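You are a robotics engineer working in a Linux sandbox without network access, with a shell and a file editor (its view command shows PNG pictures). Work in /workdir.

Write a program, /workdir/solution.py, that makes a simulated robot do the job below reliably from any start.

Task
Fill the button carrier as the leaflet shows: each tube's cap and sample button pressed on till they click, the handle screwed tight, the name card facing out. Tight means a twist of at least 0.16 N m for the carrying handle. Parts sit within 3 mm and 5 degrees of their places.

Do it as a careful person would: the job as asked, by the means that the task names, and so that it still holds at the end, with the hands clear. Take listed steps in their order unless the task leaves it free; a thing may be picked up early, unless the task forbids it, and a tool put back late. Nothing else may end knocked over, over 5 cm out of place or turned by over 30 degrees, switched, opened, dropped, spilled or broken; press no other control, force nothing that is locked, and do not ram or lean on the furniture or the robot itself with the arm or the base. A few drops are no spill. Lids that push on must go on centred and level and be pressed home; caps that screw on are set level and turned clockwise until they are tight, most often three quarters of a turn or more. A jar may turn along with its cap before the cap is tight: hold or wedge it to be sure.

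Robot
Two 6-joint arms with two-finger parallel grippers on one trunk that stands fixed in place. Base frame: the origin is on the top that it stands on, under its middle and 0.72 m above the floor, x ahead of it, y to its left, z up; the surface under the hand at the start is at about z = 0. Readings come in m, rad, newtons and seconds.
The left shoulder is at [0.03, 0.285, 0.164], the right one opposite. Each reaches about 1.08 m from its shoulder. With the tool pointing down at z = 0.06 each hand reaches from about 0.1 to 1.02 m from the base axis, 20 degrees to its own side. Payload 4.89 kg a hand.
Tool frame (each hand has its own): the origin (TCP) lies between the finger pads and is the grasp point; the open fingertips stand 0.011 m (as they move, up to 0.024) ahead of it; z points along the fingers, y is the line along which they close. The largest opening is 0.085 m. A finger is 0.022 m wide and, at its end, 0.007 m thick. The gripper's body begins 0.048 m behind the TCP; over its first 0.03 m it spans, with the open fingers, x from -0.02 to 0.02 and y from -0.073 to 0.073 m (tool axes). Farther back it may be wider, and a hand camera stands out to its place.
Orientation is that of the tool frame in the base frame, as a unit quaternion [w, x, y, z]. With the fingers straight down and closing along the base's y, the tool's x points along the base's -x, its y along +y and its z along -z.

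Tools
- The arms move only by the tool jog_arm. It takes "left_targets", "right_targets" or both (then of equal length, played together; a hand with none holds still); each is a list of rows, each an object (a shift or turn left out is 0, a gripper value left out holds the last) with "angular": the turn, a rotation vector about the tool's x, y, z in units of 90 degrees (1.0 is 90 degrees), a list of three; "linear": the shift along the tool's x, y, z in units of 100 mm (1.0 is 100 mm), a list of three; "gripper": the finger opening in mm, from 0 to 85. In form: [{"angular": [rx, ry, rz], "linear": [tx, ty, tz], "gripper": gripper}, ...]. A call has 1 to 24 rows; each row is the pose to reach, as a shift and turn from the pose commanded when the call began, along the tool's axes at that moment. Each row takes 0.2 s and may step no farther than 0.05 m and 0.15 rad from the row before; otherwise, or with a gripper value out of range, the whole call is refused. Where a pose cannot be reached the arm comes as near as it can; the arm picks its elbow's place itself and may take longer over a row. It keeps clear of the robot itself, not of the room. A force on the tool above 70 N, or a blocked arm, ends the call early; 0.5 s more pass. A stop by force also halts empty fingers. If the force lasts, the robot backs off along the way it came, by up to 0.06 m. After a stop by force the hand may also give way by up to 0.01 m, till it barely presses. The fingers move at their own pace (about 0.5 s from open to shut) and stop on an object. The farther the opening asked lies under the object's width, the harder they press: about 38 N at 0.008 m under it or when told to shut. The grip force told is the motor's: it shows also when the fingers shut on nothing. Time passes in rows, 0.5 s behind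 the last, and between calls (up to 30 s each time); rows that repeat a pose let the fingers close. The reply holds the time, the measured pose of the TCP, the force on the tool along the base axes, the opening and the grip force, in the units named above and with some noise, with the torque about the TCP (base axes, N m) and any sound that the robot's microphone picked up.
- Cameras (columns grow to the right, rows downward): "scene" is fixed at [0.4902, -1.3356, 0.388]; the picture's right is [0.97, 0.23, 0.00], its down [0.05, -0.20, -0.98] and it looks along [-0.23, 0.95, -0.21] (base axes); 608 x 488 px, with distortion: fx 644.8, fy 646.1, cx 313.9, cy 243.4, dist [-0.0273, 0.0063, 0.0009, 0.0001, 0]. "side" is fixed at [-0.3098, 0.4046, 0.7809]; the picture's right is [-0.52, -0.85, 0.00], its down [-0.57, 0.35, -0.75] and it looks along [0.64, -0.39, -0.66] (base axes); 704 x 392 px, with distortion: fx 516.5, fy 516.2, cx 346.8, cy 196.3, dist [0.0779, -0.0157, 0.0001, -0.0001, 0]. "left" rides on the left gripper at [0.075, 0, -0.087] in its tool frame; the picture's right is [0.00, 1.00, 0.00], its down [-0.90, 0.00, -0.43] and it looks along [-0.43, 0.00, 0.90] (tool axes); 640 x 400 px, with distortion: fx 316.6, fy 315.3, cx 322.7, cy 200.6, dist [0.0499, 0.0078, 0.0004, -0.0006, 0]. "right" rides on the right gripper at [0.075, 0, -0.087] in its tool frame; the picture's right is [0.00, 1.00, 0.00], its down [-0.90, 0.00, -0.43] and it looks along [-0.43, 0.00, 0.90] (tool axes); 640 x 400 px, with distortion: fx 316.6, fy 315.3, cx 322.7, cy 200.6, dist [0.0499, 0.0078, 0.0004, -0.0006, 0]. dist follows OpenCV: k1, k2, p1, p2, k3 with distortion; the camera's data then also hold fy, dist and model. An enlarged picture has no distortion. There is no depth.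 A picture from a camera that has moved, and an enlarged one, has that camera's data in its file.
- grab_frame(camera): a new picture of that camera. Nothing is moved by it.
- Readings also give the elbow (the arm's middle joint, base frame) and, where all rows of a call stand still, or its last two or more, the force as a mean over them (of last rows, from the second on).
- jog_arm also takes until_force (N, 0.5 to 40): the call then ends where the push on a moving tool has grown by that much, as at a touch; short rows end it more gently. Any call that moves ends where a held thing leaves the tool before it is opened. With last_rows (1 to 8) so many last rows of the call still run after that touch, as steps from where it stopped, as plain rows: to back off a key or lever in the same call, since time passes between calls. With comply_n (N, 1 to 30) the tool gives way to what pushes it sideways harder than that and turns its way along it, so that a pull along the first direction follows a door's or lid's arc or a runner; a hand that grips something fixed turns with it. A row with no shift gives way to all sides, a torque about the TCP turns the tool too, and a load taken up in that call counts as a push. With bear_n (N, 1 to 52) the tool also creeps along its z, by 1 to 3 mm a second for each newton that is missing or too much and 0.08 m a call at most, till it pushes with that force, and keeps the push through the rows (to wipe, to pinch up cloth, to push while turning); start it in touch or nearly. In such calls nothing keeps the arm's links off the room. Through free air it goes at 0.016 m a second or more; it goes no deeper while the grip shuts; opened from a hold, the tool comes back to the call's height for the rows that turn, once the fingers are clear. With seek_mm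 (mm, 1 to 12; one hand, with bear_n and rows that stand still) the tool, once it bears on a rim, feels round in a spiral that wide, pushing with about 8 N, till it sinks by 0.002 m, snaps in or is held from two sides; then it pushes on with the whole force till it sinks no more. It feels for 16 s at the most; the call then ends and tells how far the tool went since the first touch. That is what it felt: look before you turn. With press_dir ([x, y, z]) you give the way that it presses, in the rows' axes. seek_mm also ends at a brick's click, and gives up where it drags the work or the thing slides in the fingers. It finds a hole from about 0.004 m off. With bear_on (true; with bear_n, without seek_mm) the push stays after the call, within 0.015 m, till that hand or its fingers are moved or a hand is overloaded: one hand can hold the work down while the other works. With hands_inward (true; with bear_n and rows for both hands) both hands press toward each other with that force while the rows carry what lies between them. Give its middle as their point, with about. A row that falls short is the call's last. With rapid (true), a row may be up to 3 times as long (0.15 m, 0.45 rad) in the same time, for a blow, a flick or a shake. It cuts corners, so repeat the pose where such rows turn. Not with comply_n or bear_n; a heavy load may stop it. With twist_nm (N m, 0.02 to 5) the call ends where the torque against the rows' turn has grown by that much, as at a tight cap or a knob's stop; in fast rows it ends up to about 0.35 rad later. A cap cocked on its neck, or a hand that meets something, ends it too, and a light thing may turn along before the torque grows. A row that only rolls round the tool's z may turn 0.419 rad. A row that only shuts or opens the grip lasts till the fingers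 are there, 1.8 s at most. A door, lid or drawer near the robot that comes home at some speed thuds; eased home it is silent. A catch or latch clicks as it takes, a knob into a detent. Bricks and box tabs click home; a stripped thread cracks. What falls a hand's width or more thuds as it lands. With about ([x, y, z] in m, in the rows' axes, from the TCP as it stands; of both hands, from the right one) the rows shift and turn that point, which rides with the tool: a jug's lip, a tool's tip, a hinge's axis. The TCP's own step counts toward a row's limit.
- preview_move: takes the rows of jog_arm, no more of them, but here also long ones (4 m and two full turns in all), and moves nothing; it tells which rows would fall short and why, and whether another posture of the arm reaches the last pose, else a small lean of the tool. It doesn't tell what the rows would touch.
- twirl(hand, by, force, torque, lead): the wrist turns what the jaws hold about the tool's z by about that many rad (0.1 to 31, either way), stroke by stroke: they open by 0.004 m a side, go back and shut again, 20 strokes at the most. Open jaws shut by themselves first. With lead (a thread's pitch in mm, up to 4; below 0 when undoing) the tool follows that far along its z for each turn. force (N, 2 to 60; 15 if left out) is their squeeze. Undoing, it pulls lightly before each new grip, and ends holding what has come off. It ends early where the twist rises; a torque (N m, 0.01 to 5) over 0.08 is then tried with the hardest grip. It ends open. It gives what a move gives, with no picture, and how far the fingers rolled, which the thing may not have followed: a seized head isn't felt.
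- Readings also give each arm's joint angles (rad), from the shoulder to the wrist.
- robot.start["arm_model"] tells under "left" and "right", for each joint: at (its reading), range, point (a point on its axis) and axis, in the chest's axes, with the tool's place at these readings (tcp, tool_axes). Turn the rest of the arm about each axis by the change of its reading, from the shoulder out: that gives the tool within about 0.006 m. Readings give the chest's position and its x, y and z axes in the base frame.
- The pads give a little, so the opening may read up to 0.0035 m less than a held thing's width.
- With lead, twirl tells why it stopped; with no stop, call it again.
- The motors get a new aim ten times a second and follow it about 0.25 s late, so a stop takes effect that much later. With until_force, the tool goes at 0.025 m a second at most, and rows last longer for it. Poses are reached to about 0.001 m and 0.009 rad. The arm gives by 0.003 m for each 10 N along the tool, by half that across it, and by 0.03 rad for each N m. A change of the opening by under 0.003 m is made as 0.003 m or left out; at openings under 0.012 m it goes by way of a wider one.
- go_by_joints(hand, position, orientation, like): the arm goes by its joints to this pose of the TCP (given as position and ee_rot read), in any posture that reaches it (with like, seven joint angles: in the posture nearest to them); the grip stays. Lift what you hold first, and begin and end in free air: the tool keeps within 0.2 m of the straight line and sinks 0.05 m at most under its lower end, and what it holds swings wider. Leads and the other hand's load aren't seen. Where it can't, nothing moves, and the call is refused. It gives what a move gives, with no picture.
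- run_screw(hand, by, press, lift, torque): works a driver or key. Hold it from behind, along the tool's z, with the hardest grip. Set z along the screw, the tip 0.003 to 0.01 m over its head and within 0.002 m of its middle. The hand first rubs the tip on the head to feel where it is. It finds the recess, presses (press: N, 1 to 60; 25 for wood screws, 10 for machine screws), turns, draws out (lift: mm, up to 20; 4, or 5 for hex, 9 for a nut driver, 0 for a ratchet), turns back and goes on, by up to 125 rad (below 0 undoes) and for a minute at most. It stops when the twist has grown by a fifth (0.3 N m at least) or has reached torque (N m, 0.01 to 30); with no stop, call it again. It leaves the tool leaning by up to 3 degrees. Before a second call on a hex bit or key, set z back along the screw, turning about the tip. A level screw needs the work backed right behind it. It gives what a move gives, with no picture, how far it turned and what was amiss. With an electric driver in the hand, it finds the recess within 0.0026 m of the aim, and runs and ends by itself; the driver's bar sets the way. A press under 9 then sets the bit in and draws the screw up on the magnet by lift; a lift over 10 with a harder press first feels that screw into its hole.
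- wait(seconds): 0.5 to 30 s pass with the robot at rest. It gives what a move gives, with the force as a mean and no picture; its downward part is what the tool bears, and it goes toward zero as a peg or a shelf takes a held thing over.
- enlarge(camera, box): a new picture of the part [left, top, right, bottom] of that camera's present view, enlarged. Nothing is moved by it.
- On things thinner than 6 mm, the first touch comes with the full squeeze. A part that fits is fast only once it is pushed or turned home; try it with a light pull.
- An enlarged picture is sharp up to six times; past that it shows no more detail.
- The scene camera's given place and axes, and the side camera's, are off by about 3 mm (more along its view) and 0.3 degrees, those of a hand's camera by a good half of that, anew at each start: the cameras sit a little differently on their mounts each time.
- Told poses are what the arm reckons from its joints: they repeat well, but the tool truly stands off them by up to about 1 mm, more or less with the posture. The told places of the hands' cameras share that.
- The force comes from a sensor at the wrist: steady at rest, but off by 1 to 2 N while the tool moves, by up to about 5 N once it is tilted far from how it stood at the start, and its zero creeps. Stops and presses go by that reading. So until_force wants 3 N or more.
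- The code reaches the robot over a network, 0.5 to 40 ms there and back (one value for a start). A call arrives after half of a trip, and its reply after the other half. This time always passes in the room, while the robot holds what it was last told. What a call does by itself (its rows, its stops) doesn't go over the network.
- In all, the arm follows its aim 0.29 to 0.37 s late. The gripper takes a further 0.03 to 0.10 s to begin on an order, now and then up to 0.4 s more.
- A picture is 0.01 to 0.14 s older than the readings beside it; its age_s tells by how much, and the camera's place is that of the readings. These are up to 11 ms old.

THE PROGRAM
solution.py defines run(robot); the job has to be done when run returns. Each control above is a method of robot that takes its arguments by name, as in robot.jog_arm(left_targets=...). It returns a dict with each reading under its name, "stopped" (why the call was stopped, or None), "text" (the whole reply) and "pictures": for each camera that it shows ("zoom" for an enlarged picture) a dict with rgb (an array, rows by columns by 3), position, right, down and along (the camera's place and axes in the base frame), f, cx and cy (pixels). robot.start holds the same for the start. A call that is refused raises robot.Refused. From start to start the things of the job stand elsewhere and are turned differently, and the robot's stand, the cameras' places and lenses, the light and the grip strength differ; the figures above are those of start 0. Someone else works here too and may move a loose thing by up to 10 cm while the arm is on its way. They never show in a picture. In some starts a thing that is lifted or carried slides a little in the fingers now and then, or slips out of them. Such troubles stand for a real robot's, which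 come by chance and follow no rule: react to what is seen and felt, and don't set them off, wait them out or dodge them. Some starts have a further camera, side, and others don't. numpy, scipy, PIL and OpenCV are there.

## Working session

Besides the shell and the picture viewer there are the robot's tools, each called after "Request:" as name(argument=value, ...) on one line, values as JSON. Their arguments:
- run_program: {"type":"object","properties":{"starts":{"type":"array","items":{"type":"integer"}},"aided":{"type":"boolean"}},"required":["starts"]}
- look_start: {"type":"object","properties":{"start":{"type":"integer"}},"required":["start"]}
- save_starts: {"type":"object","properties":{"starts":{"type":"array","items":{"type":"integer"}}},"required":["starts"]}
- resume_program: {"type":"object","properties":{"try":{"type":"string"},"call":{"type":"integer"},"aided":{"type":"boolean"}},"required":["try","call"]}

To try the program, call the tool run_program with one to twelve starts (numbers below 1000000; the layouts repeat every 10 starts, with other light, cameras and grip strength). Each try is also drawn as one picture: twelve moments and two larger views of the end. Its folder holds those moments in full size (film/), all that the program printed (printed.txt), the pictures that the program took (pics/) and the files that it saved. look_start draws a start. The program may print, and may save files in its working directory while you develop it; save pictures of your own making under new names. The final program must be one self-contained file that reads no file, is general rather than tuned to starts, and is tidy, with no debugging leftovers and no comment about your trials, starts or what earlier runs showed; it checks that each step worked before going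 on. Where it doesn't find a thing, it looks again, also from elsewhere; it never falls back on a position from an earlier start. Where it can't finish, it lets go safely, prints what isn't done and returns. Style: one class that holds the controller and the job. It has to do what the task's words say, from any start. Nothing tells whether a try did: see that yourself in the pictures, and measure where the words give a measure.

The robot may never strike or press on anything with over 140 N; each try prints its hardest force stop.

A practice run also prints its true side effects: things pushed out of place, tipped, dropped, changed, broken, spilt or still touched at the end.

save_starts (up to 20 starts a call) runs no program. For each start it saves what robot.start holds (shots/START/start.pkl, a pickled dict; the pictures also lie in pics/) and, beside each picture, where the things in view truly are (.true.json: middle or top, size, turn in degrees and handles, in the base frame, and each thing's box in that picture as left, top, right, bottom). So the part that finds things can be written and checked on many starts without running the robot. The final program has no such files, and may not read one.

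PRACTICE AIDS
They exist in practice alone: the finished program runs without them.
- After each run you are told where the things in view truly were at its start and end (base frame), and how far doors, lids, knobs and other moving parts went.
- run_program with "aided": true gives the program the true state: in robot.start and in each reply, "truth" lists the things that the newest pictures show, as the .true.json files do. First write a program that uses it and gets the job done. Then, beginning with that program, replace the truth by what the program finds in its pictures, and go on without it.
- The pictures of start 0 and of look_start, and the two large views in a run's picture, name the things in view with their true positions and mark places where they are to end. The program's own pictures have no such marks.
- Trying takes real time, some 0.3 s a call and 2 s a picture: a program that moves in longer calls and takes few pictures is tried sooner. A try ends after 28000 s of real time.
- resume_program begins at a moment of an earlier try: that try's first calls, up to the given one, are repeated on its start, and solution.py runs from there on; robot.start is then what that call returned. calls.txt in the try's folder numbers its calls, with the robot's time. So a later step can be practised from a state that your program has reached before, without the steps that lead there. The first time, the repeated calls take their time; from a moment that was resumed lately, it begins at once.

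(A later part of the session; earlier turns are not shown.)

```bash
cd /workdir && cat src/00_head.py src/10_geom.py src/20_view.py
```

```text
"""Fills the button carrier as its leaflet shows."""
import contextlib
import itertools
from types import SimpleNamespace

import cv2
import numpy as np
from numpy.linalg import norm
from scipy.ndimage import uniform_filter1d
from scipy.optimize import least_squares, linear_sum_assignment
from scipy.sparse import coo_matrix
from scipy.sparse.csgraph import dijkstra
from scipy.spatial.transform import Rotation

# ---------------------------------------------------------------- geometry

X, Y, Z = np.eye(3)
DOWN = np.diag([-1.0, 1.0, -1.0])


def turn(axis, angle):
    return Rotation.from_rotvec(np.multiply(axis, angle)).as_matrix()


def unit(v):
    return v / np.maximum(norm(v, axis=-1, keepdims=True), 1e-12)


def wrap(angle):
    return (angle + np.pi) % (2 * np.pi) - np.pi


def at(p, z):
    """The point over p at the height z."""
    return np.array([p[0], p[1], z])


def pointing_down(yaw, tilt=0.0):
    """Tool axes: fingers down, then tilted about the line they close along."""
    return turn(Z, yaw) @ DOWN @ turn(Y, tilt)


def solid(centre, half=(0, 0, 0), radius=0.0, rounding=0.0, axes=np.eye(3)):
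    """A box that is widened sideways by radius and all round by rounding."""
    return np.r_[centre, half, radius, rounding, np.ravel(axes)]


def upright(p, radius, top, foot=0.0):
    return solid(at(p, (top + foot) / 2), (0, 0, (top - foot) / 2), radius)


def capsule(a, b, radius):
    a, b = np.asarray(a, float), np.asarray(b, float)
    z = unit(b - a)
    x = unit(np.cross(z, [0.31, 0.53, 0.79]))
    return solid((a + b) / 2, (0, 0, norm(b - a) / 2), 0, radius, np.c_[x, np.cross(z, x), z])


def distance_to(points, solids):
    """Distance of each point to the nearest of the solids."""
    best = np.full(points.shape[:-1], 9.0)
    for s in solids:
        d = np.abs((points - s[:3]) @ s[8:].reshape(3, 3)) - s[3:6]
        side = np.hypot(np.maximum(d[..., 0], 0), np.maximum(d[..., 1], 0)) - s[6]
        best = np.minimum(best, np.hypot(np.maximum(side, 0), np.maximum(d[..., 2], 0)) - s[7])
    return best


# ---------------------------------------------------------------- the arms

SHOULDER_Z, UPPER_ARM, FOREARM, WRIST_OUT, WRIST_ON, TOOL_LENGTH = 0.164, 0.425, 0.392, 0.134, 0.1, 0.242
FOOT = np.array([0.06, -0.42, 0.0])
MIRROR = {"right": np.array([1.0, 1.0, 1.0]), "left": np.array([1.0, -1.0, 1.0])}
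JOINT_LOW = np.array([-2.9, -1.55, 0.3, -1.05, 0.3, -2.98])
JOINT_HIGH = np.array([2.9, 1.85, 2.8, 4.6, 2.84, 2.98])
CAMERA_AT = np.array([0.075, 0.0, -0.087])
SIGHT = np.array([-0.259, 0.0, 0.966])
HANDS = ("left", "right")
OTHER = {"left": "right", "right": "left"}
LEVER = np.array([0.7, 0.7, 0.5, 0.3, 0.25, 0.1])
PARKED = np.array([[swing, -0.35, 1.45, 1.1, np.pi / 2, 0] for swing in (0.3, 0, -0.3, -0.6, -1.1, -1.7, -2.3, 0.7)]
                  + [[swing, -0.05, 0.55, 0.5, np.pi / 2, 0] for swing in (1.3, 1.6, 1.9, 2.2)])
POST = [upright((0, 0), 0.052, 0.085), solid((-0.025, 0, 0.097), (0.096, 0.03, 0.012)),
        capsule((-0.008, 0, 0.11), (-0.19, 0, 0.86), 0.022), solid((-0.13, 0, 0.87), (0.07, 0.06, 0.04))]
FEET = [capsule(FOOT * m + 0.052 * Z, FOOT * m + 0.058 * Z, 0.104) for m in MIRROR.values()]


def arm_axes(q0):
    zero = np.zeros_like(q0)
    return np.stack([np.cos(q0), np.sin(q0), zero], -1), np.stack([-np.sin(q0), np.cos(q0), zero], -1)


def forward(hand, q):
    """TCP, tool axes and the links (end, end, radius) for rows of joint angles."""
    q = np.atleast_2d(q)
    ahead, out = arm_axes(q[:, 0])
    c = q.T[:, :, None]
    shoulder = FOOT + SHOULDER_Z * Z + 0 * ahead
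    elbow = shoulder + UPPER_ARM * (np.cos(c[1]) * Z + np.sin(c[1]) * ahead)
    wrist1 = elbow + FOREARM * (np.cos(c[1] + c[2]) * Z + np.sin(c[1] + c[2]) * ahead)
    pitch = c[1] + c[2] - c[3]
    link = np.cos(pitch) * ahead - np.sin(pitch) * Z
    wrist2 = wrist1 + WRIST_OUT * out
    wrist3 = wrist2 + WRIST_ON * link
    z = np.cos(c[4]) * out - np.sin(c[4]) * (np.cos(pitch) * Z + np.sin(pitch) * ahead)
    x = -np.cos(c[5]) * link - np.sin(c[5]) * np.cross(z, link)
    m = MIRROR[hand]
    links = [(shoulder - 0.15 * Z, shoulder + 0.01 * Z, 0.062),
             (shoulder + 0.04 * out, shoulder + 0.158 * out, 0.06),
             (shoulder + 0.138 * out, elbow + 0.138 * out, 0.052),
             (elbow + 0.027 * out, elbow + 0.15 * out, 0.06),
             (elbow + 0.007 * out, wrist1 + 0.007 * out, 0.042),
             (wrist1 - 0.015 * out, wrist2, 0.043),
             (wrist2 - 0.015 * link, wrist3, 0.043),
             (wrist3 - 0.02 * z, wrist3 + 0.11 * z, 0.043)]
    axes = np.stack([x * m, np.cross(z * m, x * m), z * m], -1)
    return (wrist3 + TOOL_LENGTH * z) * m, axes, [(a * m, b * m, r) for a, b, r in links]


def inverse(hand, tcp, axes):
    """Joint angles (elbow up) for rows of poses; NaN where there are none."""
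    m = MIRROR[hand]
    axes = np.reshape(axes, (-1, 3, 3))
    x, z = axes[:, :, 0] * m, axes[:, :, 2] * m
    wrist3 = np.atleast_2d(tcp) * m - TOOL_LENGTH * z - FOOT - SHOULDER_Z * Z
    x, z = x + 0 * wrist3, z + 0 * wrist3
    reach = np.hypot(wrist3[:, 0], wrist3[:, 1])
    q0 = wrap(np.arctan2(wrist3[:, 1], wrist3[:, 0]) - np.arcsin(np.minimum(WRIST_OUT / reach, 1)))
    ahead, out = arm_axes(q0)
    q4 = np.arccos(np.clip((z * out).sum(1), -1, 1))
    pitch = np.arctan2(-(z * ahead).sum(1), -z[:, 2])
    link = np.cos(pitch)[:, None] * ahead - np.sin(pitch)[:, None] * Z
    wrist1 = wrist3 - WRIST_ON * link
    far, high = (wrist1 * ahead).sum(1), wrist1[:, 2]
    bend = (far ** 2 + high ** 2 - UPPER_ARM ** 2 - FOREARM ** 2) / (2 * UPPER_ARM * FOREARM)
    q2 = np.arccos(np.clip(bend, -1, 1))
    q1 = np.arctan2(far, high) - np.arctan2(FOREARM * np.sin(q2), UPPER_ARM + FOREARM * np.cos(q2))
    q5 = np.arctan2(-(x * np.cross(z, link)).sum(1), -(x * link).sum(1))
    q = np.c_[q0, q1, q2, q1 + q2 - pitch, q4, q5]
    q[~joints_allowed(q) | (reach < WRIST_OUT + 0.03)] = np.nan
    return q


def joints_allowed(q):
    return np.all((q > JOINT_LOW) & (q < JOINT_HIGH), axis=-1)


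def tip_of(width):
    """How far the fingertips stand ahead of the TCP at this opening."""
    return np.sqrt(0.057 ** 2 - (width / 2 - 0.006) ** 2) - 0.0327


def gripper_balls(width):
    """The gripper as balls (x, y, z, radius) in the tool frame."""
    tip, half = tip_of(width), width / 2
    knuckle = np.array([half + 0.022, tip - 0.054])
    crank = np.array([0.056 + 0.12 * width, -0.064 - 0.3 * width])
    balls = [(0, 0, -0.066, 0.022), (0, 0, -0.118, 0.04), (0.083, 0, -0.1, 0.023),
             (0.056, 0, -0.115, 0.014), (-0.042, 0, -0.094, 0.02), (-0.042, 0, -0.112, 0.02)]
    for s in (-1, 1):
        balls += [(0, s * 0.021, -0.084, 0.023), (0, s * (half + 0.012), tip - 0.054, 0.013)]
        for x in (-0.006, 0.006):
            balls += [(1.5 * x, s * (half + 0.003), tip - 0.002, 0.002)]
            balls += [(x, s * (half + r), tip - d, r) for d, r in ((0.005, 0.005), (0.015, 0.0055), (0.026, 0.006), (0.037, 0.007))]
            balls += [(x, s * y, z, 0.008) for y, z in np.linspace(knuckle, crank, 5)]
    return np.array(balls)


def link_balls(links, spacing=0.04):
    """Links as balls: centres (rows, balls, 3) and radii."""
    centres, radii = [], []
    for a, b, r in links:
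        t = np.linspace(0, 1, int(norm(b[0] - a[0]) / spacing) + 2)
        centres.append(a[:, None] + (b - a)[:, None] * t[:, None])
        radii += [r] * len(t)
    return np.concatenate(centres, 1), np.array(radii)


def link_distance(points, link):
    a, b, r = link
    along = (b - a)[:, None]
    t = np.clip(((points - a[:, None]) * along).sum(-1) / (along ** 2).sum(-1), 0, 1)
    return norm(points - a[:, None] - t[..., None] * along, axis=-1) - r


def arm_solids(hand, q):
    tcp, axes, links = forward(hand, q)
    tcp, axes = tcp[0], axes[0]
    return [capsule(a[0], b[0], r) for a, b, r in links] + [
        solid(tcp + axes @ [0, 0, -0.05], (0.02, 0.07, 0.075), axes=axes),
        solid(tcp + axes @ [0.022, 0, -0.105], (0.08, 0.04, 0.025), axes=axes)]


def eased(count):
    """Fractions of a move that begins and ends gently."""
    t = np.arange(1, count + 1) / count
    return t * t * (3 - 2 * t)


def cheapest_way(points, cost, first, last):
    """The cells that lead through a lattice from first to last at the least cost per length; None if there are none."""
    cells = np.pad(np.arange(cost.size).reshape(cost.shape), 1, constant_values=-1)
    a = np.tile(np.arange(cost.size), 5)
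    b = np.concatenate([np.roll(cells, step, (0, 1, 2))[1:-1, 1:-1, 1:-1].ravel()
                        for step in ((1, 0, 0), (0, 1, 0), (0, 0, 1), (1, 1, 0), (1, -1, 0))])
    first, last = np.ravel_multi_index(np.transpose([first, last]), cost.shape)
    weight = (norm(points.reshape(-1, 3)[a] - points.reshape(-1, 3)[b], axis=1) + 1e-4) * (cost.flat[a] + cost.flat[b])
    good = (b >= 0) & np.isfinite(weight)
    total, before = dijkstra(coo_matrix((weight[good], (a[good], b[good])), (cost.size, cost.size)).tocsr(), False, first, True)
    if not np.isfinite(total[last]):
        return None
    way = [last]
    while way[-1] != first:
        way.append(before[way[-1]])
    return np.unravel_index(way[::-1], cost.shape)


def resampled(rows, lengths, fractions):
    """Rows at these fractions of a way whose steps have these lengths."""
    marks = np.r_[0, np.cumsum(lengths + 1e-9)]
    return np.stack([np.interp(fractions * marks[-1], marks, column) for column in rows.T], 1)


def paced(way):
    """Evenly timed rows along a way of places and turned angles, its corners rounded and taken slowly."""
    lengths = norm(np.diff(way * [1, 1, 1, 0.1], axis=0), axis=1)
    fine = resampled(way, lengths, np.linspace(0, 1, int(lengths.sum() / 0.002) + 3))
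    steps = np.diff(uniform_filter1d(np.pad(fine, ((5, 5), (0, 0)), "edge"), 11, axis=0, mode="nearest"), axis=0)
    bends = norm(np.gradient(unit(steps * [1, 1, 1, 0.1]), axis=0), axis=1)
    times = np.max([norm(steps[:, :3], axis=1) / 0.022, np.abs(steps[:, 3]) / 0.1, bends / 0.6], 0)
    return resampled(way[0] + np.vstack([np.zeros(4), np.cumsum(steps, 0)]), times, eased(int(1.2 * times.sum()) + 2))

# ---------------------------------------------------------------- pictures

TABLE_TINT = np.array([0.79, 1.0, 1.14])
# For each colour: its hue, how far the hue may be off, and its least saturation.
COLOURS = {"pink": (322, 30, 0.25), "purple": (264, 22, 0.25), "blue": (228, 12, 0.4),
           "teal": (174, 19, 0.38), "yellow": (56, 15, 0.47), "orange": (21, 12, 0.48)}


def make_view(picture, gains=np.ones(3)):
    """A picture with its camera as told."""
    rgb = cv2.GaussianBlur(np.float32(np.asarray(picture["rgb"]) * gains / 255), (0, 0), 0.7)
    lens = np.array([[picture["f"], 0, picture["cx"]], [0, picture.get("fy", picture["f"]), picture["cy"]], [0, 0, 1]])
    return SimpleNamespace(rgb=rgb, lens=lens, dist=np.array(picture.get("dist", np.zeros(5)), float),
                           eye=np.array(picture["position"], float),
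                           axes=np.array([picture["right"], picture["down"], picture["along"]], float).T)


def corrected(view, correction):
    """The view with its camera shifted and turned in its own axes."""
    return SimpleNamespace(**dict(vars(view), eye=view.eye + view.axes @ correction[:3], axes=view.axes @ turn(correction[3:], 1)))


def project(view, points):
    c = (np.asarray(points, float) - view.eye) @ view.axes
    x, y = np.moveaxis(c[..., :2] / np.maximum(c[..., 2:], 1e-3), -1, 0)
    k1, k2, p1, p2, k3 = view.dist
    r2 = np.minimum(x * x + y * y, 3)
    radial = 1 + r2 * (k1 + r2 * (k2 + r2 * k3))
    u = x * radial + 2 * p1 * x * y + p2 * (r2 + 2 * x * x)
    v = y * radial + 2 * p2 * x * y + p1 * (r2 + 2 * y * y)
    return np.stack([u, v], -1) * np.diag(view.lens)[:2] + view.lens[:2, 2]


def in_picture(view, points, border=2):
    pixels, size = project(view, points), np.array(view.rgb.shape[1::-1])
    return np.all((pixels >= border) & (pixels <= size - 1 - border), axis=-1)


def sample(view, points):
    """The colours that the view shows at these points; black outside the picture."""
    pixels = np.float32(np.clip(project(view, points), -9, 9999))
    grid = pixels.reshape(-1, pixels.shape[-2], 2)
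    return cv2.remap(view.rgb, grid[..., 0], grid[..., 1], cv2.INTER_LINEAR).reshape(pixels.shape[:-1] + (3,))


def grid_on(centre, half, step, axes=np.eye(3)):
    """Points of a plane, rows along its first axis and columns along its second."""
    a, b = (np.arange(-h, h + step / 2, step) for h in np.broadcast_to(half, 2))
    return centre + a[:, None, None] * axes[:, 0] + b[:, None] * axes[:, 1]


def white_balance(views):
    """Gains that give the table, which fills most of what lies before the robot, its usual tint."""
    rgb = np.vstack([sample(view, grid_on(0.2 * X, (0.2, 0.5), 0.005)).reshape(-1, 3) for view in views])
    tints = rgb[rgb[:, 1] > 0.2] / rgb[rgb[:, 1] > 0.2, 1:2]
    tint = np.median(tints, axis=0)
    for spread in (0.2, 0.12, 0.08):
        tint = np.median(tints[norm(tints - tint, axis=1) < spread], axis=0)
    return TABLE_TINT / tint


def hsv(rgb):
    return np.moveaxis(cv2.cvtColor(rgb.reshape(-1, 1, 3), cv2.COLOR_RGB2HSV).reshape(rgb.shape), -1, 0)


def hue_near(hue, middle, spread):
    return np.abs((hue - middle + 180) % 360 - 180) < spread


def is_coloured(rgb, colour):
    hue, saturation, value = hsv(rgb)
    middle, spread, least = COLOURS[colour]
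    return hue_near(hue, middle, spread) & (saturation > least * np.where(value > 0.92, 0.75, 1)) & (value > 0.1)


def is_table(rgb):
    hue, saturation, value = hsv(rgb)
    return hue_near(hue, 204, 14) & (saturation > 0.18) & (saturation < 0.46) & (value > 0.2)


def is_light_wood(rgb):
    hue, saturation, value = hsv(rgb)
    return hue_near(hue, 42, 8) & (saturation > 0.2) & (saturation < 0.5) & (value > 0.15)


def is_dark_wood(rgb):
    hue, saturation, value = hsv(rgb)
    return hue_near(hue, 12, 22) & (saturation > 0.08) & (saturation < 0.56) & (value > 0.08) & (value < 0.7)


def is_white(rgb):
    hue, saturation, value = hsv(rgb)
    return (saturation < 0.17) & (value > 0.42)


def is_paper(rgb):
    hue, saturation, value = hsv(rgb)
    return (saturation < 0.17) & (value > 0.25)


def whiteness(rgb):
    return 1.7 * rgb.min(-1) - 0.7 * rgb.max(-1)


def patch(x, y, half, border):
    """A pattern that takes the mean within a rectangle less the mean of its border."""
    beyond = np.maximum(np.abs(x) - half[0], np.abs(y) - half[1])
    inside, around = beyond <= 0, (beyond > 0) & (beyond <= border)
    return inside / inside.sum() - around / around.sum()


def best_match(view, layers, centre, half, size, step, yaws, axes=np.eye(3)):
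    """The best score, place and yaw of a thing that reaches size from its middle, within half of centre.

    Each layer is a height, a function that rates colours, and the thing's pattern at that height.
    """
    cells = grid_on(np.zeros(3), step * np.ceil(size / step), step)
    points = grid_on(centre, np.add(half, size), step, axes)
    rated = [np.float32(rate(sample(view, points + height * axes[:, 2]))) for height, rate, _ in layers]
    found = []
    for yaw in yaws:
        x, y, _ = np.moveaxis(cells @ turn(Z, yaw), -1, 0)
        score = sum(cv2.matchTemplate(r, np.float32(layer[2](x, y)), cv2.TM_CCORR) for r, layer in zip(rated, layers))
        row, column = np.array(np.unravel_index(score.argmax(), score.shape)) + len(cells) // 2
        found.append((score.max(), points[row, column], yaw))
    return max(found, key=lambda f: f[0])


# ---------------------------------------------------------------- fitting outlines

# Each of these rates, for lines of colours that run from inside a thing to outside, where its edge is.

def black_edge(lines):
    return np.gradient(np.sqrt(lines.max(-1)), axis=1)


def white_edge(lines):
    return -np.gradient(np.sqrt(np.maximum(whiteness(lines), 0) + 0.05), axis=1)


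def colour_edge(lines):
    root = np.sqrt(lines + 0.01)
    bright = root.mean(-1, keepdims=True)
    return norm(np.gradient(np.concatenate([root / bright, 0.5 * np.log(bright)], -1), axis=1), axis=-1)


def across_of(view, outline):
    """The directions that cross an outline outward, square to the line of sight."""
    points, outward, tangent = outline
    across = unit(np.cross(points - view.eye, tangent))
    return across * np.sign((across * outward).sum(-1, keepdims=True))


def edge_rating(view, outline, gap):
    """For each point of outlines: how clear an edge is there (0 to 1), and the colour just inside."""
    step = gap * across_of(view, outline)
    pairs = np.stack([sample(view, outline[0] - step), sample(view, outline[0] + step)], -2)
    strength = colour_edge(pairs.reshape(-1, 2, 3))[:, 0].reshape(pairs.shape[:-2])
    return strength / (strength + 0.1), pairs[..., 0, :]


def scan_across(view, outline, edge, reach, count=33):
    """Lines across an outline: their directions, the steps along them, and the edge's strength (about 1 at best) there."""
    points, tangent, across = outline[0], outline[2], across_of(view, outline)
    steps = np.linspace(-reach, reach, count)
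    lines = points[:, None] + across[:, None] * steps[:, None]
    strength = edge(np.mean([sample(view, lines + s * tangent[:, None]) for s in np.linspace(-0.0006, 0.0006, 5)], 0))
    strength = np.maximum(strength, 0) * in_picture(view, lines).all(1)[:, None]
    return across, steps, strength / max(np.percentile(strength.max(1), 70), 1e-6)


def best_shift(view, outline, edge, reach, axes):
    """The shift along the first two axes that lays the outline on the most edges, and how much it stands out."""
    across, steps, strength = scan_across(view, outline, edge, 1.5 * reach, 61)
    shifts = grid_on(np.zeros(3), reach, reach / 20, axes).reshape(-1, 3)
    cells = np.rint((shifts @ across.T - steps[0]) / (steps[1] - steps[0])).astype(int)
    score = np.minimum(strength, 0.6)[np.arange(len(across)), cells].mean(1)
    return shifts[score.argmax()], score.max() / max(np.median(score), 1e-6)


def find_edges(view, outline, edge, reach):
    """For each point of an outline: the plane through the camera in which its edge lies, and a weight."""
    across, steps, strength = scan_across(view, outline, edge, reach)
    peak, top = strength.argmax(1), strength.max(1)
    share = np.maximum(strength - 0.6 * top[:, None], 0) * (np.abs(np.arange(len(steps)) - peak[:, None]) < 9) + 1e-12
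    found = outline[0] + across * (share @ steps / share.sum(1))[:, None]
    weight = (peak > 0) * (peak < len(steps) - 1) * np.minimum(top / 0.5, 1) ** 2
    return unit(np.cross(found - view.eye, outline[2])) @ view.axes, weight


def fit_outlines(scene, guess, edge, reaches, pull=0.0):
    """Fits scene(values) -> [(view, outline), ...] to the pictures; gives the values and the share of edges that agree."""
    values = guess = np.asarray(guess, float)
    for reach in reaches:
        edges = [find_edges(view, outline, edge, reach) for view, outline in scene(values)]
        weights = np.concatenate([weight for _, weight in edges])

        def misses(v):
            return np.concatenate([((outline[0] - view.eye) @ view.axes * planes).sum(1)
                                   for (view, outline), (planes, _) in zip(scene(v), edges)])

        values = values + least_squares(lambda d: np.r_[misses(values + d) * weights, (values + d - guess) * pull], 0 * values,
                                        loss="cauchy", f_scale=max(reach / 8, 0.0002), x_scale=0.001, gtol=None, max_nfev=15).x
    return values, np.mean((np.abs(misses(values)) < 0.0006) & (weights > 0.2))


def round_outline(view, top, radius, wall=0.0, up=Z, count=60):
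    """Points, outward directions and tangents round a cylinder that goes down from top by wall; also for rows of poses."""
    top, up = top[..., None, :], up[..., None, :]
    side = unit(np.cross(up, view.eye - top))
    run = np.arange(0.002, wall, max(wall / 12, 0.002))
    angles = np.r_[np.arange(0.5, count) * 2 * np.pi / count, np.repeat([0.5 * np.pi, 1.5 * np.pi], len(run))][:, None]
    outward = np.cos(angles) * np.cross(side, up) + np.sin(angles) * side
    foot = (np.cos(angles) > 0) == ((up * (view.eye - top)).sum(-1, keepdims=True) > 0)
    rim = np.arange(len(angles))[:, None] < count
    depth = np.where(rim, wall * foot, np.r_[np.zeros(count), run, run][:, None])
    return top + radius * outward - depth * up, outward + up * rim * (1 - 2 * foot) * (wall > 0), np.where(rim, np.cross(up, outward), up)


def box_outline(centre, axes, half, runs):
    """The same for a rectangle; runs gives for its +x, +y, -x and -y side where along it the points lie."""
    sides = zip((X, Y, -X, -Y), (Y, X, Y, X), runs)
    rows = [(out * np.r_[half, 0] + s * along, out, along) for out, along, run in sides for s in run]
    points, outward, tangent = np.array(rows).transpose(1, 0, 2) @ axes.T
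    return centre + points, outward, tangent


def box_silhouette(eye, half):
    """The same for a box as seen from eye, all in the box's own axes."""
    rows, e = [], np.eye(3)
    for (i, k), a, b in itertools.product(itertools.combinations(range(3), 2), (-1, 1), (-1, 1)):
        if (a * eye[i] > half[i]) != (b * eye[k] > half[k]):
            out, along = a * e[i] + b * e[k], 3 - i - k
            run = np.linspace(-1, 1, 8 + int(300 * half[along])) * max(half[along] - 0.002, 0.0002)
            rows += [(out * half + s * e[along], out, e[along]) for s in run]
    return np.array(rows).transpose(1, 0, 2)


def joined(outlines):
    return [np.concatenate(each, -2) for each in zip(*outlines)]
```

```bash
cd /workdir && cat src/30_find.py src/35_fallen.py src/40_parts.py
```

```text
# ---------------------------------------------------------------- finding the things

CARRIER_HALF, CARRIER_TOP = np.array([0.072, 0.1]), 0.03
HOLES = np.array([(0.042 * row, 0.068 * column, 0) for row in (1, -1) for column in (1, 0, -1)])
CARD_HALF, CARD_TOP = np.array([0.001, 0.042, 0.025]), 0.058
PLATE_HALF, PLATE_AT, PLATE_TOP = (0.03, 0.105), -0.045, 0.008
LEAFLET_HALF, LEAFLET_LEAN = np.array([0.15, 0.212, 0.002]), np.radians(30)
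PLAN_AT, PLAN_SCALE = np.array([0.046, -0.136, 0.0]), 0.427
# Round parts: radius, height, the height of the top at the start, and the rings that show in a picture.
# A ring is its radius, its depth under the top, and how far its wall goes down from there.
ROUND = {
    "tube": SimpleNamespace(radius=0.0145, height=0.095, top=0.1, rings=[(0.0131, 0.0021, 0.0039), (0.0128, 0.0016, 0)]),
    "cap": SimpleNamespace(radius=0.0185, height=0.019, top=0.019, rings=[(0.0178, 0.001, 0.018), (0.0038, 0, 0)]),
    "button": SimpleNamespace(radius=0.0115, height=0.013, top=0.024, rings=[(0.0109, 0.0012, 0.0051), (0.0087, 0, 0)]),
    "handle": SimpleNamespace(radius=0.016, height=0.141, top=0.148, rings=[(0.016, 0.004, 0.017), (0.0123, 0, 0)])}


def finger_outline(tcp, axes, width):
    half, tip = width / 2, tip_of(width)
    rows = []
    for s in (-1, 1):
        rows += [((x, s * half, tip), Z, X) for x in np.linspace(-0.005, 0.005, 8)]
        rows += [((-0.011, s * half, tip - z), -X, Z) for z in np.linspace(0.006, 0.022, 8)]
        rows += [((0.0095, s * (half + y), tip - 0.0015), Z, Y) for y in np.linspace(0.0015, 0.0055, 8)]
    points, outward, tangent = np.array(rows).transpose(1, 0, 2) @ axes.T
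    return tcp + points, outward, tangent


def ring_share(mask, inner, outer):
    """For each cell: the share of the ring around it, given in cells, that lies in the mask."""
    n = int(outer)
    r = np.hypot(*np.mgrid[-n:n + 1, -n:n + 1])
    ring = np.float32((r >= inner) & (r <= outer))
    return cv2.filter2D(np.float32(mask), -1, ring / ring.sum(), borderType=cv2.BORDER_CONSTANT)


def is_part(rgb, kind, colour):
    return is_white(rgb) if kind == "tube" else is_dark_wood(rgb) if kind == "handle" else is_coloured(rgb, colour)


def find_round(view, kind, colour, top, half):
    """Places near top (the middle of its top face) where such a round part shows, the likeliest first."""
    shape = ROUND[kind]
    step, below = shape.radius / 9, np.dot(shape.rings[0], [0, 1, 0.5]) * Z
    points = grid_on(top - below, np.add(half, 2 * shape.radius), step)
    rgb = sample(view, points)
    mask = is_part(rgb, kind, colour)
    score = (ring_share(mask, 6.5, 8) if kind == "cap" else ring_share(mask, 0, 7.5)) - 2 * ring_share(mask | ~in_picture(view, points), 13, 16)
    if kind in ("cap", "button") and top[2] < 0.03:
        score *= np.minimum(ring_share(is_table(rgb) | is_light_wood(rgb), 13, 16) / 0.45, 1)
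    score[:17], score[-17:], score[:, :17], score[:, -17:] = 0, 0, 0, 0
    found = []
    while score.max() > 0.55 and len(found) < 12:
        around = norm(points - points.reshape(-1, 3)[score.argmax()], axis=-1) < 2 * shape.radius
        found.append(points[around & (score > 0.85 * score.max())].mean(0) + below)
        score[around] = 0
    return found


def top_outline(view, kind, top, up=Z, wider=0.0):
    """The outline of a round part that is seen from over its top."""
    return joined([round_outline(view, top - depth * up, radius + wider, wall, up, int(4000 * radius))
                   for radius, depth, wall in ROUND[kind].rings])


def fit_round(view, kind, top):
    """The middle of an upright round part's top face, from its outline; None if the outline isn't there."""
    def scene(v):
        return [(view, top_outline(view, kind, top + at(v, 0), wider=v[2]))]

    shift, clarity = best_shift(*scene(np.zeros(3))[0], colour_edge, 0.005, np.eye(3))
    narrow = max(0.0012, 2.5 * norm(top - view.eye) / view.lens[0, 0])
    v, share = fit_outlines(scene, shift, colour_edge, (narrow, narrow), pull=[0, 0, 2])
    fit_round.last = v, share, clarity
    return top + at(v, 0) if clarity > 1.6 and share > 0.45 else None


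def find_slide(view, kind, top, up, across):
    """How far a round part has slid between pads that close along across."""
    slides = np.array(list(itertools.product(np.arange(-8, 9) * 0.00025, np.arange(-3, 4) * 0.0003, np.arange(-32, 13) * 0.0005)))
    shifts = slides @ [np.cross(across, Z), across, Z]
    points, outward, tangent = top_outline(view, kind, top, up)
    score = edge_rating(view, (points + shifts[:, None], outward, tangent), 0.0003)[0].mean(1)
    best = (score - 0.02 * (slides[:, 0] / 0.001) ** 2).argmax()
    find_slide.last = score[best] / np.median(score)
    return shifts[best] * (score[best] > 1.4 * np.median(score))


def label_votes(view, top):
    """How much of each colour the side of a tube shows."""
    toward = unit((view.eye - top) * [1, 1, 0])
    side = np.array([turn(Z, a) @ toward for a in np.linspace(-0.7, 0.7, 7)])
    points = top + 0.0145 * side - np.linspace(0.02, 0.042, 12)[:, None, None] * Z
    slant = norm((view.eye - top)[:2]) / (view.eye - top)[2]
    return np.array([is_coloured(sample(view, points), colour).mean() for colour in COLOURS]) * (0.12 < slant < 0.9)


def carrier_outline(view, place):
    """The carrier's rim, its foot and its holes."""
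    axes = turn(Z, place[2])
    long, short = np.linspace(-0.085, 0.085, 60), np.linspace(-0.058, 0.058, 40)
    rims = [box_outline(at(place, z), axes, CARRIER_HALF, (long, short, long[np.abs(long) > 0.055], short)) for z in (CARRIER_TOP - 0.0006, 0.0006)]
    return joined(rims + [round_outline(view, at(place, CARRIER_TOP) + axes @ hole, 0.0163, count=30) for hole in HOLES])


def fit_carrier(view, place, blinds=()):
    """The carrier's x, y and yaw, with its card holder on its -x side; None if it isn't near place."""
    points, outward, _ = carrier_outline(view, place)
    lines = points + np.linspace(0.02, 0.9, 45)[:, None, None] * (view.eye - points)
    seen = (distance_to(lines, blinds).min(0) > 0.002) & ((points[:, 2] > 0.01) | ((outward * (view.eye - points)).sum(1) > 0.02))
    seen &= in_picture(view, points, 10)
    if seen.sum() < 60:
        return None

    def scene(v):
        return [(view, [each[seen] for each in carrier_outline(view, v)])]

    place = place + best_shift(*scene(place)[0], colour_edge, 0.006, np.eye(3))[0]
    narrow = max(0.0012, 2 * norm(at(place, CARRIER_TOP) - view.eye) / view.lens[0, 0])
    place, share = fit_outlines(scene, place, colour_edge, (2 * narrow, narrow, narrow))
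    clarity = best_shift(*scene(place)[0], colour_edge, 0.006, np.eye(3))[1]
    fit_carrier.last = share, clarity
    return place if clarity > 1.55 else None


def find_carrier(view, near, half):
    layer = CARRIER_TOP, lambda rgb: 1.0 * is_dark_wood(rgb) - is_table(rgb), lambda x, y: patch(x, y, CARRIER_HALF, 0.012)
    _, middle, yaw = best_match(view, [layer], at(near, 0), half, 0.14, 0.003, np.radians(np.arange(-90, 90, 3)))
    place = fit_carrier(view, at(middle, yaw))
    if place is None:
        return None
    axes = turn(Z, place[2])
    brass = [1 - is_table(sample(view, grid_on(at(place, 0.02) + s * 0.083 * axes[:, 0], (0.003, 0.04), 0.002, axes))).mean() for s in (-1, 1)]
    return place + [0, 0, np.pi * (brass[1] > brass[0] + 0.4)]


def find_leaflet(view):
    """The middle of the leaflet's lower edge and its axes (up the sheet, to its left, out of it), or None."""
    def foot(x, y):
        sheet = (x > 0) & (x < 0.012) & (np.abs(y) < LEAFLET_HALF[1])
        table = (x > -0.015) & (x < 0.012) & (np.abs(y) < LEAFLET_HALF[1] + 0.015) & ~sheet
        return sheet / sheet.sum() - table / table.sum()

    layer = 0.002, lambda rgb: 1.0 * is_paper(rgb) - is_table(rgb), foot
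    score, middle, yaw = best_match(view, [layer], np.array([0.38, -0.3, 0]), (0.15, 0.25), 0.23, 0.003, np.radians(np.arange(-40, 41)))
    return (middle, turn(Z, yaw) @ turn(Y, LEAFLET_LEAN - np.pi / 2)) if score > 1.2 else None


def read_plan(view, middle, axes):
    """The colour of each hole, from the leaflet's drawing of the carrier from above; None if it can't be read."""
    layer = 0.0, lambda rgb: ~is_paper(rgb) | (rgb.max(-1) < 0.3), lambda x, y: patch(x, y, PLAN_SCALE * CARRIER_HALF, 0.006)
    score, middle, yaw = best_match(view, [layer], middle, 0.03, 0.06, 0.001, np.radians(np.arange(-4, 5, 2)), axes)
    spots = np.array([grid_on(middle + PLAN_SCALE * axes @ turn(Z, yaw) @ hole, 0.005, 0.001, axes) for hole in HOLES])
    rgb = sample(view, spots)
    votes = np.array([is_coloured(rgb, colour).mean((1, 2)) for colour in COLOURS]).T
    holes, colours = linear_sum_assignment(-votes)
    read_plan.last = score, votes
    return [list(COLOURS)[i] for i in colours] if score > 0.5 and votes[holes, colours].min() > 0.2 else None


def find_wall(view):
    """How far the table is seen to go to the left, where a wall stands."""
    points = grid_on(np.array([0.35, 0.6, 0]), (0.12, 0.3), 0.004)
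    table = is_table(sample(view, points)).mean(0) > 0.5
    return points[0, np.cumsum(2 * table - 1).argmax(), 1]


def find_card(view, near, half):
    """The middle of the card's top edge and its axes (across, along and up), with the handle's cup on its -y side; or None."""
    plate = PLATE_TOP, is_light_wood, lambda x, y: patch(x, y - PLATE_AT, PLATE_HALF, 0.008)
    edge = CARD_TOP, whiteness, lambda x, y: 2 * patch(x, y, (0.0012, CARD_HALF[1]), 0.004)
    score, middle, yaw = best_match(view, [plate, edge], at(near, 0), half, 0.17, 0.0015, np.radians(np.arange(0, 360, 3)))
    find_card.last = score
    return (at(middle, CARD_TOP), turn(Z, yaw)) if score > 0.6 else None


def fit_card(view, top, axes, free=(0, 1, 2)):
    """The same more exactly, from the outline of the card's upper part; it may shift along two of its axes and turn about the third."""
    half, plane = CARD_HALF * [1, 1, 0.7], axes[:, free]
    outline = box_silhouette((view.eye - top) @ axes + half[2] * Z, half)
    outline = outline[:, outline[0, :, 2] > 0.001 - half[2]]
    outline[0, :, 2] -= half[2]

    def pose(v):
        return top + plane @ at(v, 0), turn(plane[:, 2], v[2]) @ axes

    def scene(v):
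        points, outward, tangent = outline @ pose(v)[1].T
        return [(view, (pose(v)[0] + points, outward, tangent))]

    v = np.zeros(3)
    for reach in (0.004, 0.012):
        v = v + best_shift(*scene(v)[0], white_edge, reach, plane)[0] @ plane
        v, share = fit_outlines(scene, v, white_edge, (0.003, 0.0015, 0.0012))
    fit_card.last = v, share
    return pose(v) if share > 0.6 else None


def shows_print(view, top, axes):
    """Whether the face of the card that is turned to the camera has writing on it."""
    face = top - 0.016 * axes[:, 2] + np.sign((view.eye - top) @ axes[:, 0]) * CARD_HALF[0] * axes[:, 0]
    shade = sample(view, grid_on(face, (0.032, 0.008), 0.0004, axes[:, 1:])).mean(-1)
    paper = cv2.morphologyEx(shade, cv2.MORPH_CLOSE, np.ones((15, 1)))
    shows_print.last = np.mean(shade < 0.8 * paper)
    return np.mean(shade < 0.8 * paper) > 0.04


# ---------------------------------------------------------------- finding what has fallen

# The cylinders that make up each round part, its plainest one first: radius, depth under the part's top, length, what it
# looks like, the end of the part that has to face the camera for it to show (1 the top, -1 the foot, 0 either), and its weight.
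PIECES = {"tube": [(0.0147, 0.02, 0.022, "part", 0, 0.5), (0.0131, 0.0021, 0.0039, "white", 0, 0.6),
                   (0.0145, 0.004, 0.091, "any", 0, 0.35), (0.0112, 0.044, 0.047, "part", 0, 0.25)],
          "cap": [(0.018, 0.001, 0.018, "part", 0, 0.75), (0.0027, 0.001, 0, "any", 1, 0.25), (0.0162, 0.019, 0, "any", -1, 0.25)],
          "button": [(0.011, 0.0012, 0.0051, "part", 0, 0.75), (0.0085, 0, 0, "part", 1, 0.25), (0.0025, 0.0065, 0.0065, "part", -1, 0.25)],
          "handle": [(0.0157, 0.0035, 0.0175, "part", 0, 0.7), (0.0045, 0.026, 0.092, "any", 0, 0.55), (0.007, 0.12, 0.021, "any", 0, 0.25)]}
# The tilts in degrees at which a part most often comes to rest.
RESTING = {"tube": (0, 90, 180), "cap": (0, 90, 180), "button": (0, 32, 90, 180), "handle": (0, 86)}
HEIGHTS = np.arange(0.002, 0.175, 0.004)


def heart_depth(kind):
    """How deep under a part's top the middle of its plainest piece lies."""
    return np.dot(PIECES[kind][0][1:3], [1, 0.5])


def is_like(rgb, part):
    return is_coloured(rgb, part.colour) if part.colour else is_dark_wood(rgb) if part.kind == "handle" else is_white(rgb)


def stray_rays(view, part):
    """For each patch that looks like the part: points on the line of sight to it, from the table upward."""
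    mask = cv2.morphologyEx(np.uint8(is_like(view.rgb, part)), cv2.MORPH_OPEN, np.ones((3, 3)))
    _, _, stats, middles = cv2.connectedComponentsWithStats(mask)
    rays = []
    for area, middle in zip(stats[1:, cv2.CC_STAT_AREA], middles[1:]):
        flat = cv2.undistortPoints(middle[None, None], view.lens, view.dist)[0, 0]
        sight = view.axes @ np.r_[flat, 1]
        depths = (HEIGHTS - view.eye[2]) / min(sight[2], -1e-3)
        if sight[2] < -0.4 and 7e-5 < area * (depths[0] / view.lens[0, 0]) ** 2 < 0.008:
            rays.append(view.eye + depths[:, None] * sight)
    return rays


def likely_hearts(views, part, places):
    """Those of the places at which the views agree most on a patch of the part's colour and size."""
    radius, filled = PIECES[part.kind][0][0], 0
    for view in views:
        mask, size = is_like(view.rgb, part), radius * view.lens[0, 0] / norm(places.mean(0) - view.eye)
        blobs = ring_share(mask, 0, 0.8 * size) - 0.5 * ring_share(mask, 1.5 * size, 2 * size)
        pixels = np.int32(np.clip(project(view, places), 0, np.array(mask.shape[::-1]) - 1))
        filled = filled + blobs[pixels[:, 1], pixels[:, 0]] * in_picture(view, places)
    hearts = []
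    for _ in range(24):
        hearts.append(places[filled.argmax()])
        filled = np.where(norm(places - hearts[-1], axis=1) < 0.6 * radius, 0, filled)
    return np.array(hearts)


def rate_poses(views, part, hearts, ups, gap):
    """How well the views show a round part in each of these poses."""
    score = np.zeros(len(hearts))
    for view, (radius, depth, wall, looks, end, weight) in itertools.product(views, PIECES[part.kind]):
        tops = hearts + (heart_depth(part.kind) - depth) * ups
        clear, inside = edge_rating(view, round_outline(view, tops, radius, wall, ups, 8 if wall > 0.04 else 24), min(gap, radius / 2))
        if looks != "any":
            clear = (0.25 + 0.75 * clear) * (is_white(inside) if looks == "white" else is_like(inside, part))
        score += weight * clear.mean(1) * (end * (ups * (view.eye - tops)).sum(1) >= 0)
    return score / len(views)


def at_rest(ups, kind):
    """The nearest directions in which the top of a resting part faces."""
    tilts = np.radians(RESTING[kind])
    tilt = tilts[np.abs(np.arccos(np.clip(ups[:, 2:], -1, 1)) - tilts).argmin(1), None]
    return np.sin(tilt) * unit(ups * [1, 1, 0]) + np.cos(tilt) * Z


def fit_fallen(views, part, places, nests):
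    """The top and the axes of a round part that lies in any pose at one of the places, and how well it shows there.

    Nests are places of its top where it may have come to stand upright.
    """
    def rate(hearts, ups):
        return rate_poses(views, part, hearts, ups, gap) * (1 + 0.12 * (norm(at_rest(ups, part.kind) - ups, axis=1) < 1e-6))

    random, depth = np.random.default_rng(0), heart_depth(part.kind)
    lever = max(ROUND[part.kind].radius, ROUND[part.kind].height / 2.5)
    hearts = np.repeat(likely_hearts(views, part, places), 250, 0)
    ups = np.vstack([unit(random.normal(size=hearts.shape)), [Z] * len(nests)])
    hearts = np.vstack([hearts, np.array(nests) - depth * Z])
    for gap, count in ((0.006, 120), (0.003, 60), (0.0015, 30), (0.0008, 15), (0.0005, 10)):
        best = np.argsort(-rate(hearts, ups))[:count]
        hearts, ups = np.vstack([hearts[best]] * 2), np.vstack([ups[best], -ups[best]])
        score = rate(hearts, ups)
        for step in range(30):
            shift, lean = gap * random.normal(size=(2, 2 * count, 3)) * random.random((2, 2 * count, 1)) ** 2
            leaned = unit(ups + lean / lever)
            tried = hearts + shift, at_rest(leaned, part.kind) if step % 2 and gap < 0.003 else leaned
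            rating = rate(*tried)
            better = rating > score
            hearts[better], ups[better], score[better] = tried[0][better], tried[1][better], rating[better]
    heart, up = hearts[score.argmax()], ups[score.argmax()]
    return heart + depth * up, turn(Z, np.arctan2(up[1], up[0])) @ turn(Y, np.arccos(up[2])), score.max()


def refit_fallen(view, part):
    """The top of a fallen round part, more exactly from one close view; None if it isn't there any more."""
    up, shifts = part.axes[:, 2], grid_on(np.zeros(3), 0.004, 0.00025).reshape(-1, 3)
    score = rate_poses([view], part, part.top - heart_depth(part.kind) * up + shifts, up + 0 * shifts, 0.0005)
    refit_fallen.last = score.max(), np.median(score)
    return part.top + shifts[score.argmax()] if score.max() > 1.3 * np.median(score) + 0.03 else None


# ---------------------------------------------------------------- holding the parts

HOLDER = np.array([-0.083, 0.0, 0.0])
# A part's width, the opening that takes it, the opening that lets it go, how deep under its top it is gripped, how far the
# fingertips reach past that point, the height of its top in the carrier, and that height while its place is looked at.
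HOLD = {
    "tube": SimpleNamespace(width=0.029, open=0.045, loose=0.045, depth=0.016, inset=0.016, seated=0.103, hover=0.15),
    "cap": SimpleNamespace(width=0.037, open=0.053, loose=0.053, depth=0.0085, inset=0.0075, seated=0.11, hover=0.175),
    "button": SimpleNamespace(width=0.023, open=0.039, loose=0.039, depth=0.003, inset=0.0065, seated=0.1172, hover=0.18),
    "handle": SimpleNamespace(width=0.032, open=0.048, loose=0.048, depth=0.011, inset=0.013, seated=0.17, hover=0.215),
    "card": SimpleNamespace(width=0.002, open=0.013, loose=0.006, depth=0.007, inset=0.006, seated=0.059, hover=0.1)}
# For a fallen part: how deep under its top it can be gripped, how far the fingers may reach under that point,
# and the tilts in degrees at which it can be put down, the most useful first.
FALLEN = {"tube": SimpleNamespace(depths=(0.016, 0.048, 0.08), reaches=(0.01,), rests=(0, 90)),
          "cap": SimpleNamespace(depths=(0.0095,), reaches=(0.008, 0.014), rests=(0, 90, 180)),
          "button": SimpleNamespace(depths=(0.0038,), reaches=(0.003, 0.007), rests=(30, 60, 68, 180)),
          "handle": SimpleNamespace(depths=(0.012,), reaches=(0.01,), rests=(90,)),
          "card": SimpleNamespace(depths=(), reaches=(), rests=(0,))}
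LIFT, SQUEEZE, RACK_TOP = 0.05, 0.007, 0.018
LEVELS = np.array([-0.026, -0.016, -0.008, 0, 0.01, 0.02, 0.032, 0.046, 0.062, 0.08, 0.1, 0.115, 0.13, 0.17])
YAWS = [turn(Z, yaw) for yaw in np.radians(np.arange(0, 360, 15))]


def part_solids(kind, top, axes):
    if kind == "card":
        return [solid(top - CARD_HALF[2] * axes[:, 2], CARD_HALF, axes=axes)]
    shape = ROUND[kind]
    pieces = [(shape.radius, 0.024), (0.0075, shape.height)] if kind == "handle" else [(shape.radius, shape.height)]
    return [solid(top - length / 2 * axes[:, 2], (0, 0, length / 2), radius, axes=axes) for radius, length in pieces]


def stand_solids(kind, top, axes):
    """What a part stands in at the start."""
    if kind == "card":
        return [solid(at(top, 0.011), (0.006, 0.046, 0.011), axes=axes),
                solid(at(top + PLATE_AT * axes[:, 1], 0), (*PLATE_HALF, PLATE_TOP), axes=axes)]
    return {"tube": [upright(top, 0.043, RACK_TOP)], "cap": [], "handle": [upright(top, 0.018, 0.035)],
            "button": [upright(top, 0.03, 0.008), upright(top, 0.007, 0.018)]}[kind]


def part_balls(kind):
    """A part as balls (x, y, z, radius) from the middle of its top."""
    ring = [axes[:2, 0] for axes in YAWS[::3]]
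    return np.array({
        "tube": [(0, 0, -d, 0.0145) for d in np.linspace(0.012, 0.08, 7)] + [(*(0.0095 * v), -0.09, 0.005) for v in ring],
        "cap": [(*(0.0135 * v), -d, 0.005) for v in ring for d in (0.005, 0.014)],
        "button": [(*(0.0085 * v), -0.003, 0.003) for v in ring] + [(0, 0, -0.009, 0.004)],
        "handle": [(0, 0, -0.012, 0.017)] + [(0, 0, -d, 0.0075) for d in np.linspace(0.03, 0.134, 10)],
        "card": [(0, y, -d, 0.002) for y in np.linspace(-0.04, 0.04, 8) for d in (0.002, 0.025, 0.048)]}[kind])


def grasps(kind):
    """Ways to hold a part that let it be set in its place, the best first.

    Each has a cost, the TCP and the tool's axes from the middle of the part's top, and the way up.
    """
    hold, ways = HOLD[kind], []
    if kind == "card":
        # The card is held near an end, so that the gripper's knuckles pass between two caps.
        choices = [(yaw, tilt, (0.034 * end - 0.0008 * tilt * np.sign(yaw)) * Y, hold.inset)
                   for yaw, tilt, end in itertools.product((90, -90), (0, 3, -3, 6, -6, 9, -9, 12, -12), (1, -1))]
        choices = [choice for choice in choices if norm(choice[2]) < 0.04]
    else:
        choices = [(0, tilt, back * np.sign(tilt) * X, hold.inset) for tilt in (0, 12, -12, 24, -24, 36, -36, 45, -45)
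                   for back in ((0, 0.005) if kind == "cap" and tilt else (0,))]
        choices += [(0, tilt, 0 * X, 0.006) for tilt in (46, -46, 55, -55) if kind == "handle"]
    for yaw, tilt, aside, inset in choices:
        axes = pointing_down(*np.radians([yaw, tilt]))
        raised = 0.008 * abs(axes[2, 0]) * (kind in ("cap", "button"))
        tcp = aside + (raised - hold.depth) * Z - (tip_of(hold.width) - inset) * axes[:, 2]
        cost = abs(tilt) / 30 + (kind != "card") * (0.3 * (tilt < 0) + 80 * norm(aside))
        ways.append(SimpleNamespace(cost=cost, tcp=tcp, axes=axes, up=-axes[:, 2] if kind == "cap" else Z))
    return sorted(ways, key=lambda way: way.cost)


def makeshift_grasps(part):
    """Ways to take a fallen round part as it lies, with the lowest edge of the fingers under the point that they grip."""
    ways, balls = [], gripper_balls(HOLD[part.kind].open)
    for axes, tilt, depth, reach in itertools.product((part.axes, part.axes @ YAWS[12]), np.radians(np.arange(-60, 61, 15)),
                                                      FALLEN[part.kind].depths, FALLEN[part.kind].reaches):
        tool = pointing_down(np.arctan2(-axes[0, 1], axes[1, 1]), tilt)
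        tcp = tool @ [0.011 * np.clip(tilt / 0.4, -1, 1), 0, -tip_of(HOLD[part.kind].width)] - reach * Z - depth * axes[:, 2]
        if np.all(distance_to(tcp + balls[:, :3] @ tool.T, part_solids(part.kind, 0 * Z, axes)) > balls[:, 3] + 0.003):
            ways.append(SimpleNamespace(cost=0.5 * abs(tilt) + 0.005 / reach + 5 * depth, tcp=tcp @ axes, axes=axes.T @ tool, up=Z))
    return sorted(ways, key=lambda way: way.cost)


def tool_for(grasp, top, axes):
    """The pose of the tool when a part that is held so has this pose."""
    return top + axes @ grasp.tcp, axes @ grasp.axes


TIGHT = 0.16
COLOURED = ("tube", "cap", "button")
# For setting a part in: from how far over its place it goes slowly, the force that ends its way, how near it then is,
# and at how many of the spots round its place it is tried.
ENTRY = {"tube": (0.028, 12, 0.014, 9), "cap": (0.018, 6, 0.0035, 9), "button": (0.012, 5, 0.005, 9),
         "handle": (0.02, 6, 0.009, 25), "card": (0.018, 3, 0.006, 9)}
TRIES = sorted(grid_on(np.zeros(3), 2, 1).reshape(-1, 3) * [0.002, 0.0016, 0], key=norm)
# Where each kind of thing is looked for at first: the middle and the half sizes of an area.
ZONES = {"tube": (np.array([0.3, 0.28, 0]), 0.28), "cap": (np.array([0.17, -0.28, 0]), (0.19, 0.25)),
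         "button": (np.array([0.25, -0.3, 0]), (0.15, 0.28)), "handle": (np.array([0.1, 0.2, 0]), 0.25),
         "card": (np.array([0.1, 0.28, 0]), 0.2), "carrier": (np.array([0.2, 0, 0]), 0.15), "leaflet": (np.array([0.36, -0.33, 0]), 0.2)}
# Where the hands' cameras stand for the first look round, and the tools' tilt there in degrees.
POSTS = {"right": [((0.3, -0.25, 0.48), 18), ((0.2, 0.0, 0.5), 35), ((0.26, -0.36, 0.48), 20)],
         "left": [((0.54, 0.26, 0.45), 50), ((0.33, 0.2, 0.46), 25)]}
# The part of the table on which a fallen thing is looked for, and the places that are looked at for it.
TABLE = solid((0.2, 0, 0), (0.42, 0.65, 0.01))
LOOKOUTS = [np.array([x, y, 0]) for x, y in ((0.25, 0), (0.3, 0.3), (0.22, -0.28), (0.02, -0.18), (0.02, 0.2), (0.48, 0.05), (0.3, -0.5))]
```

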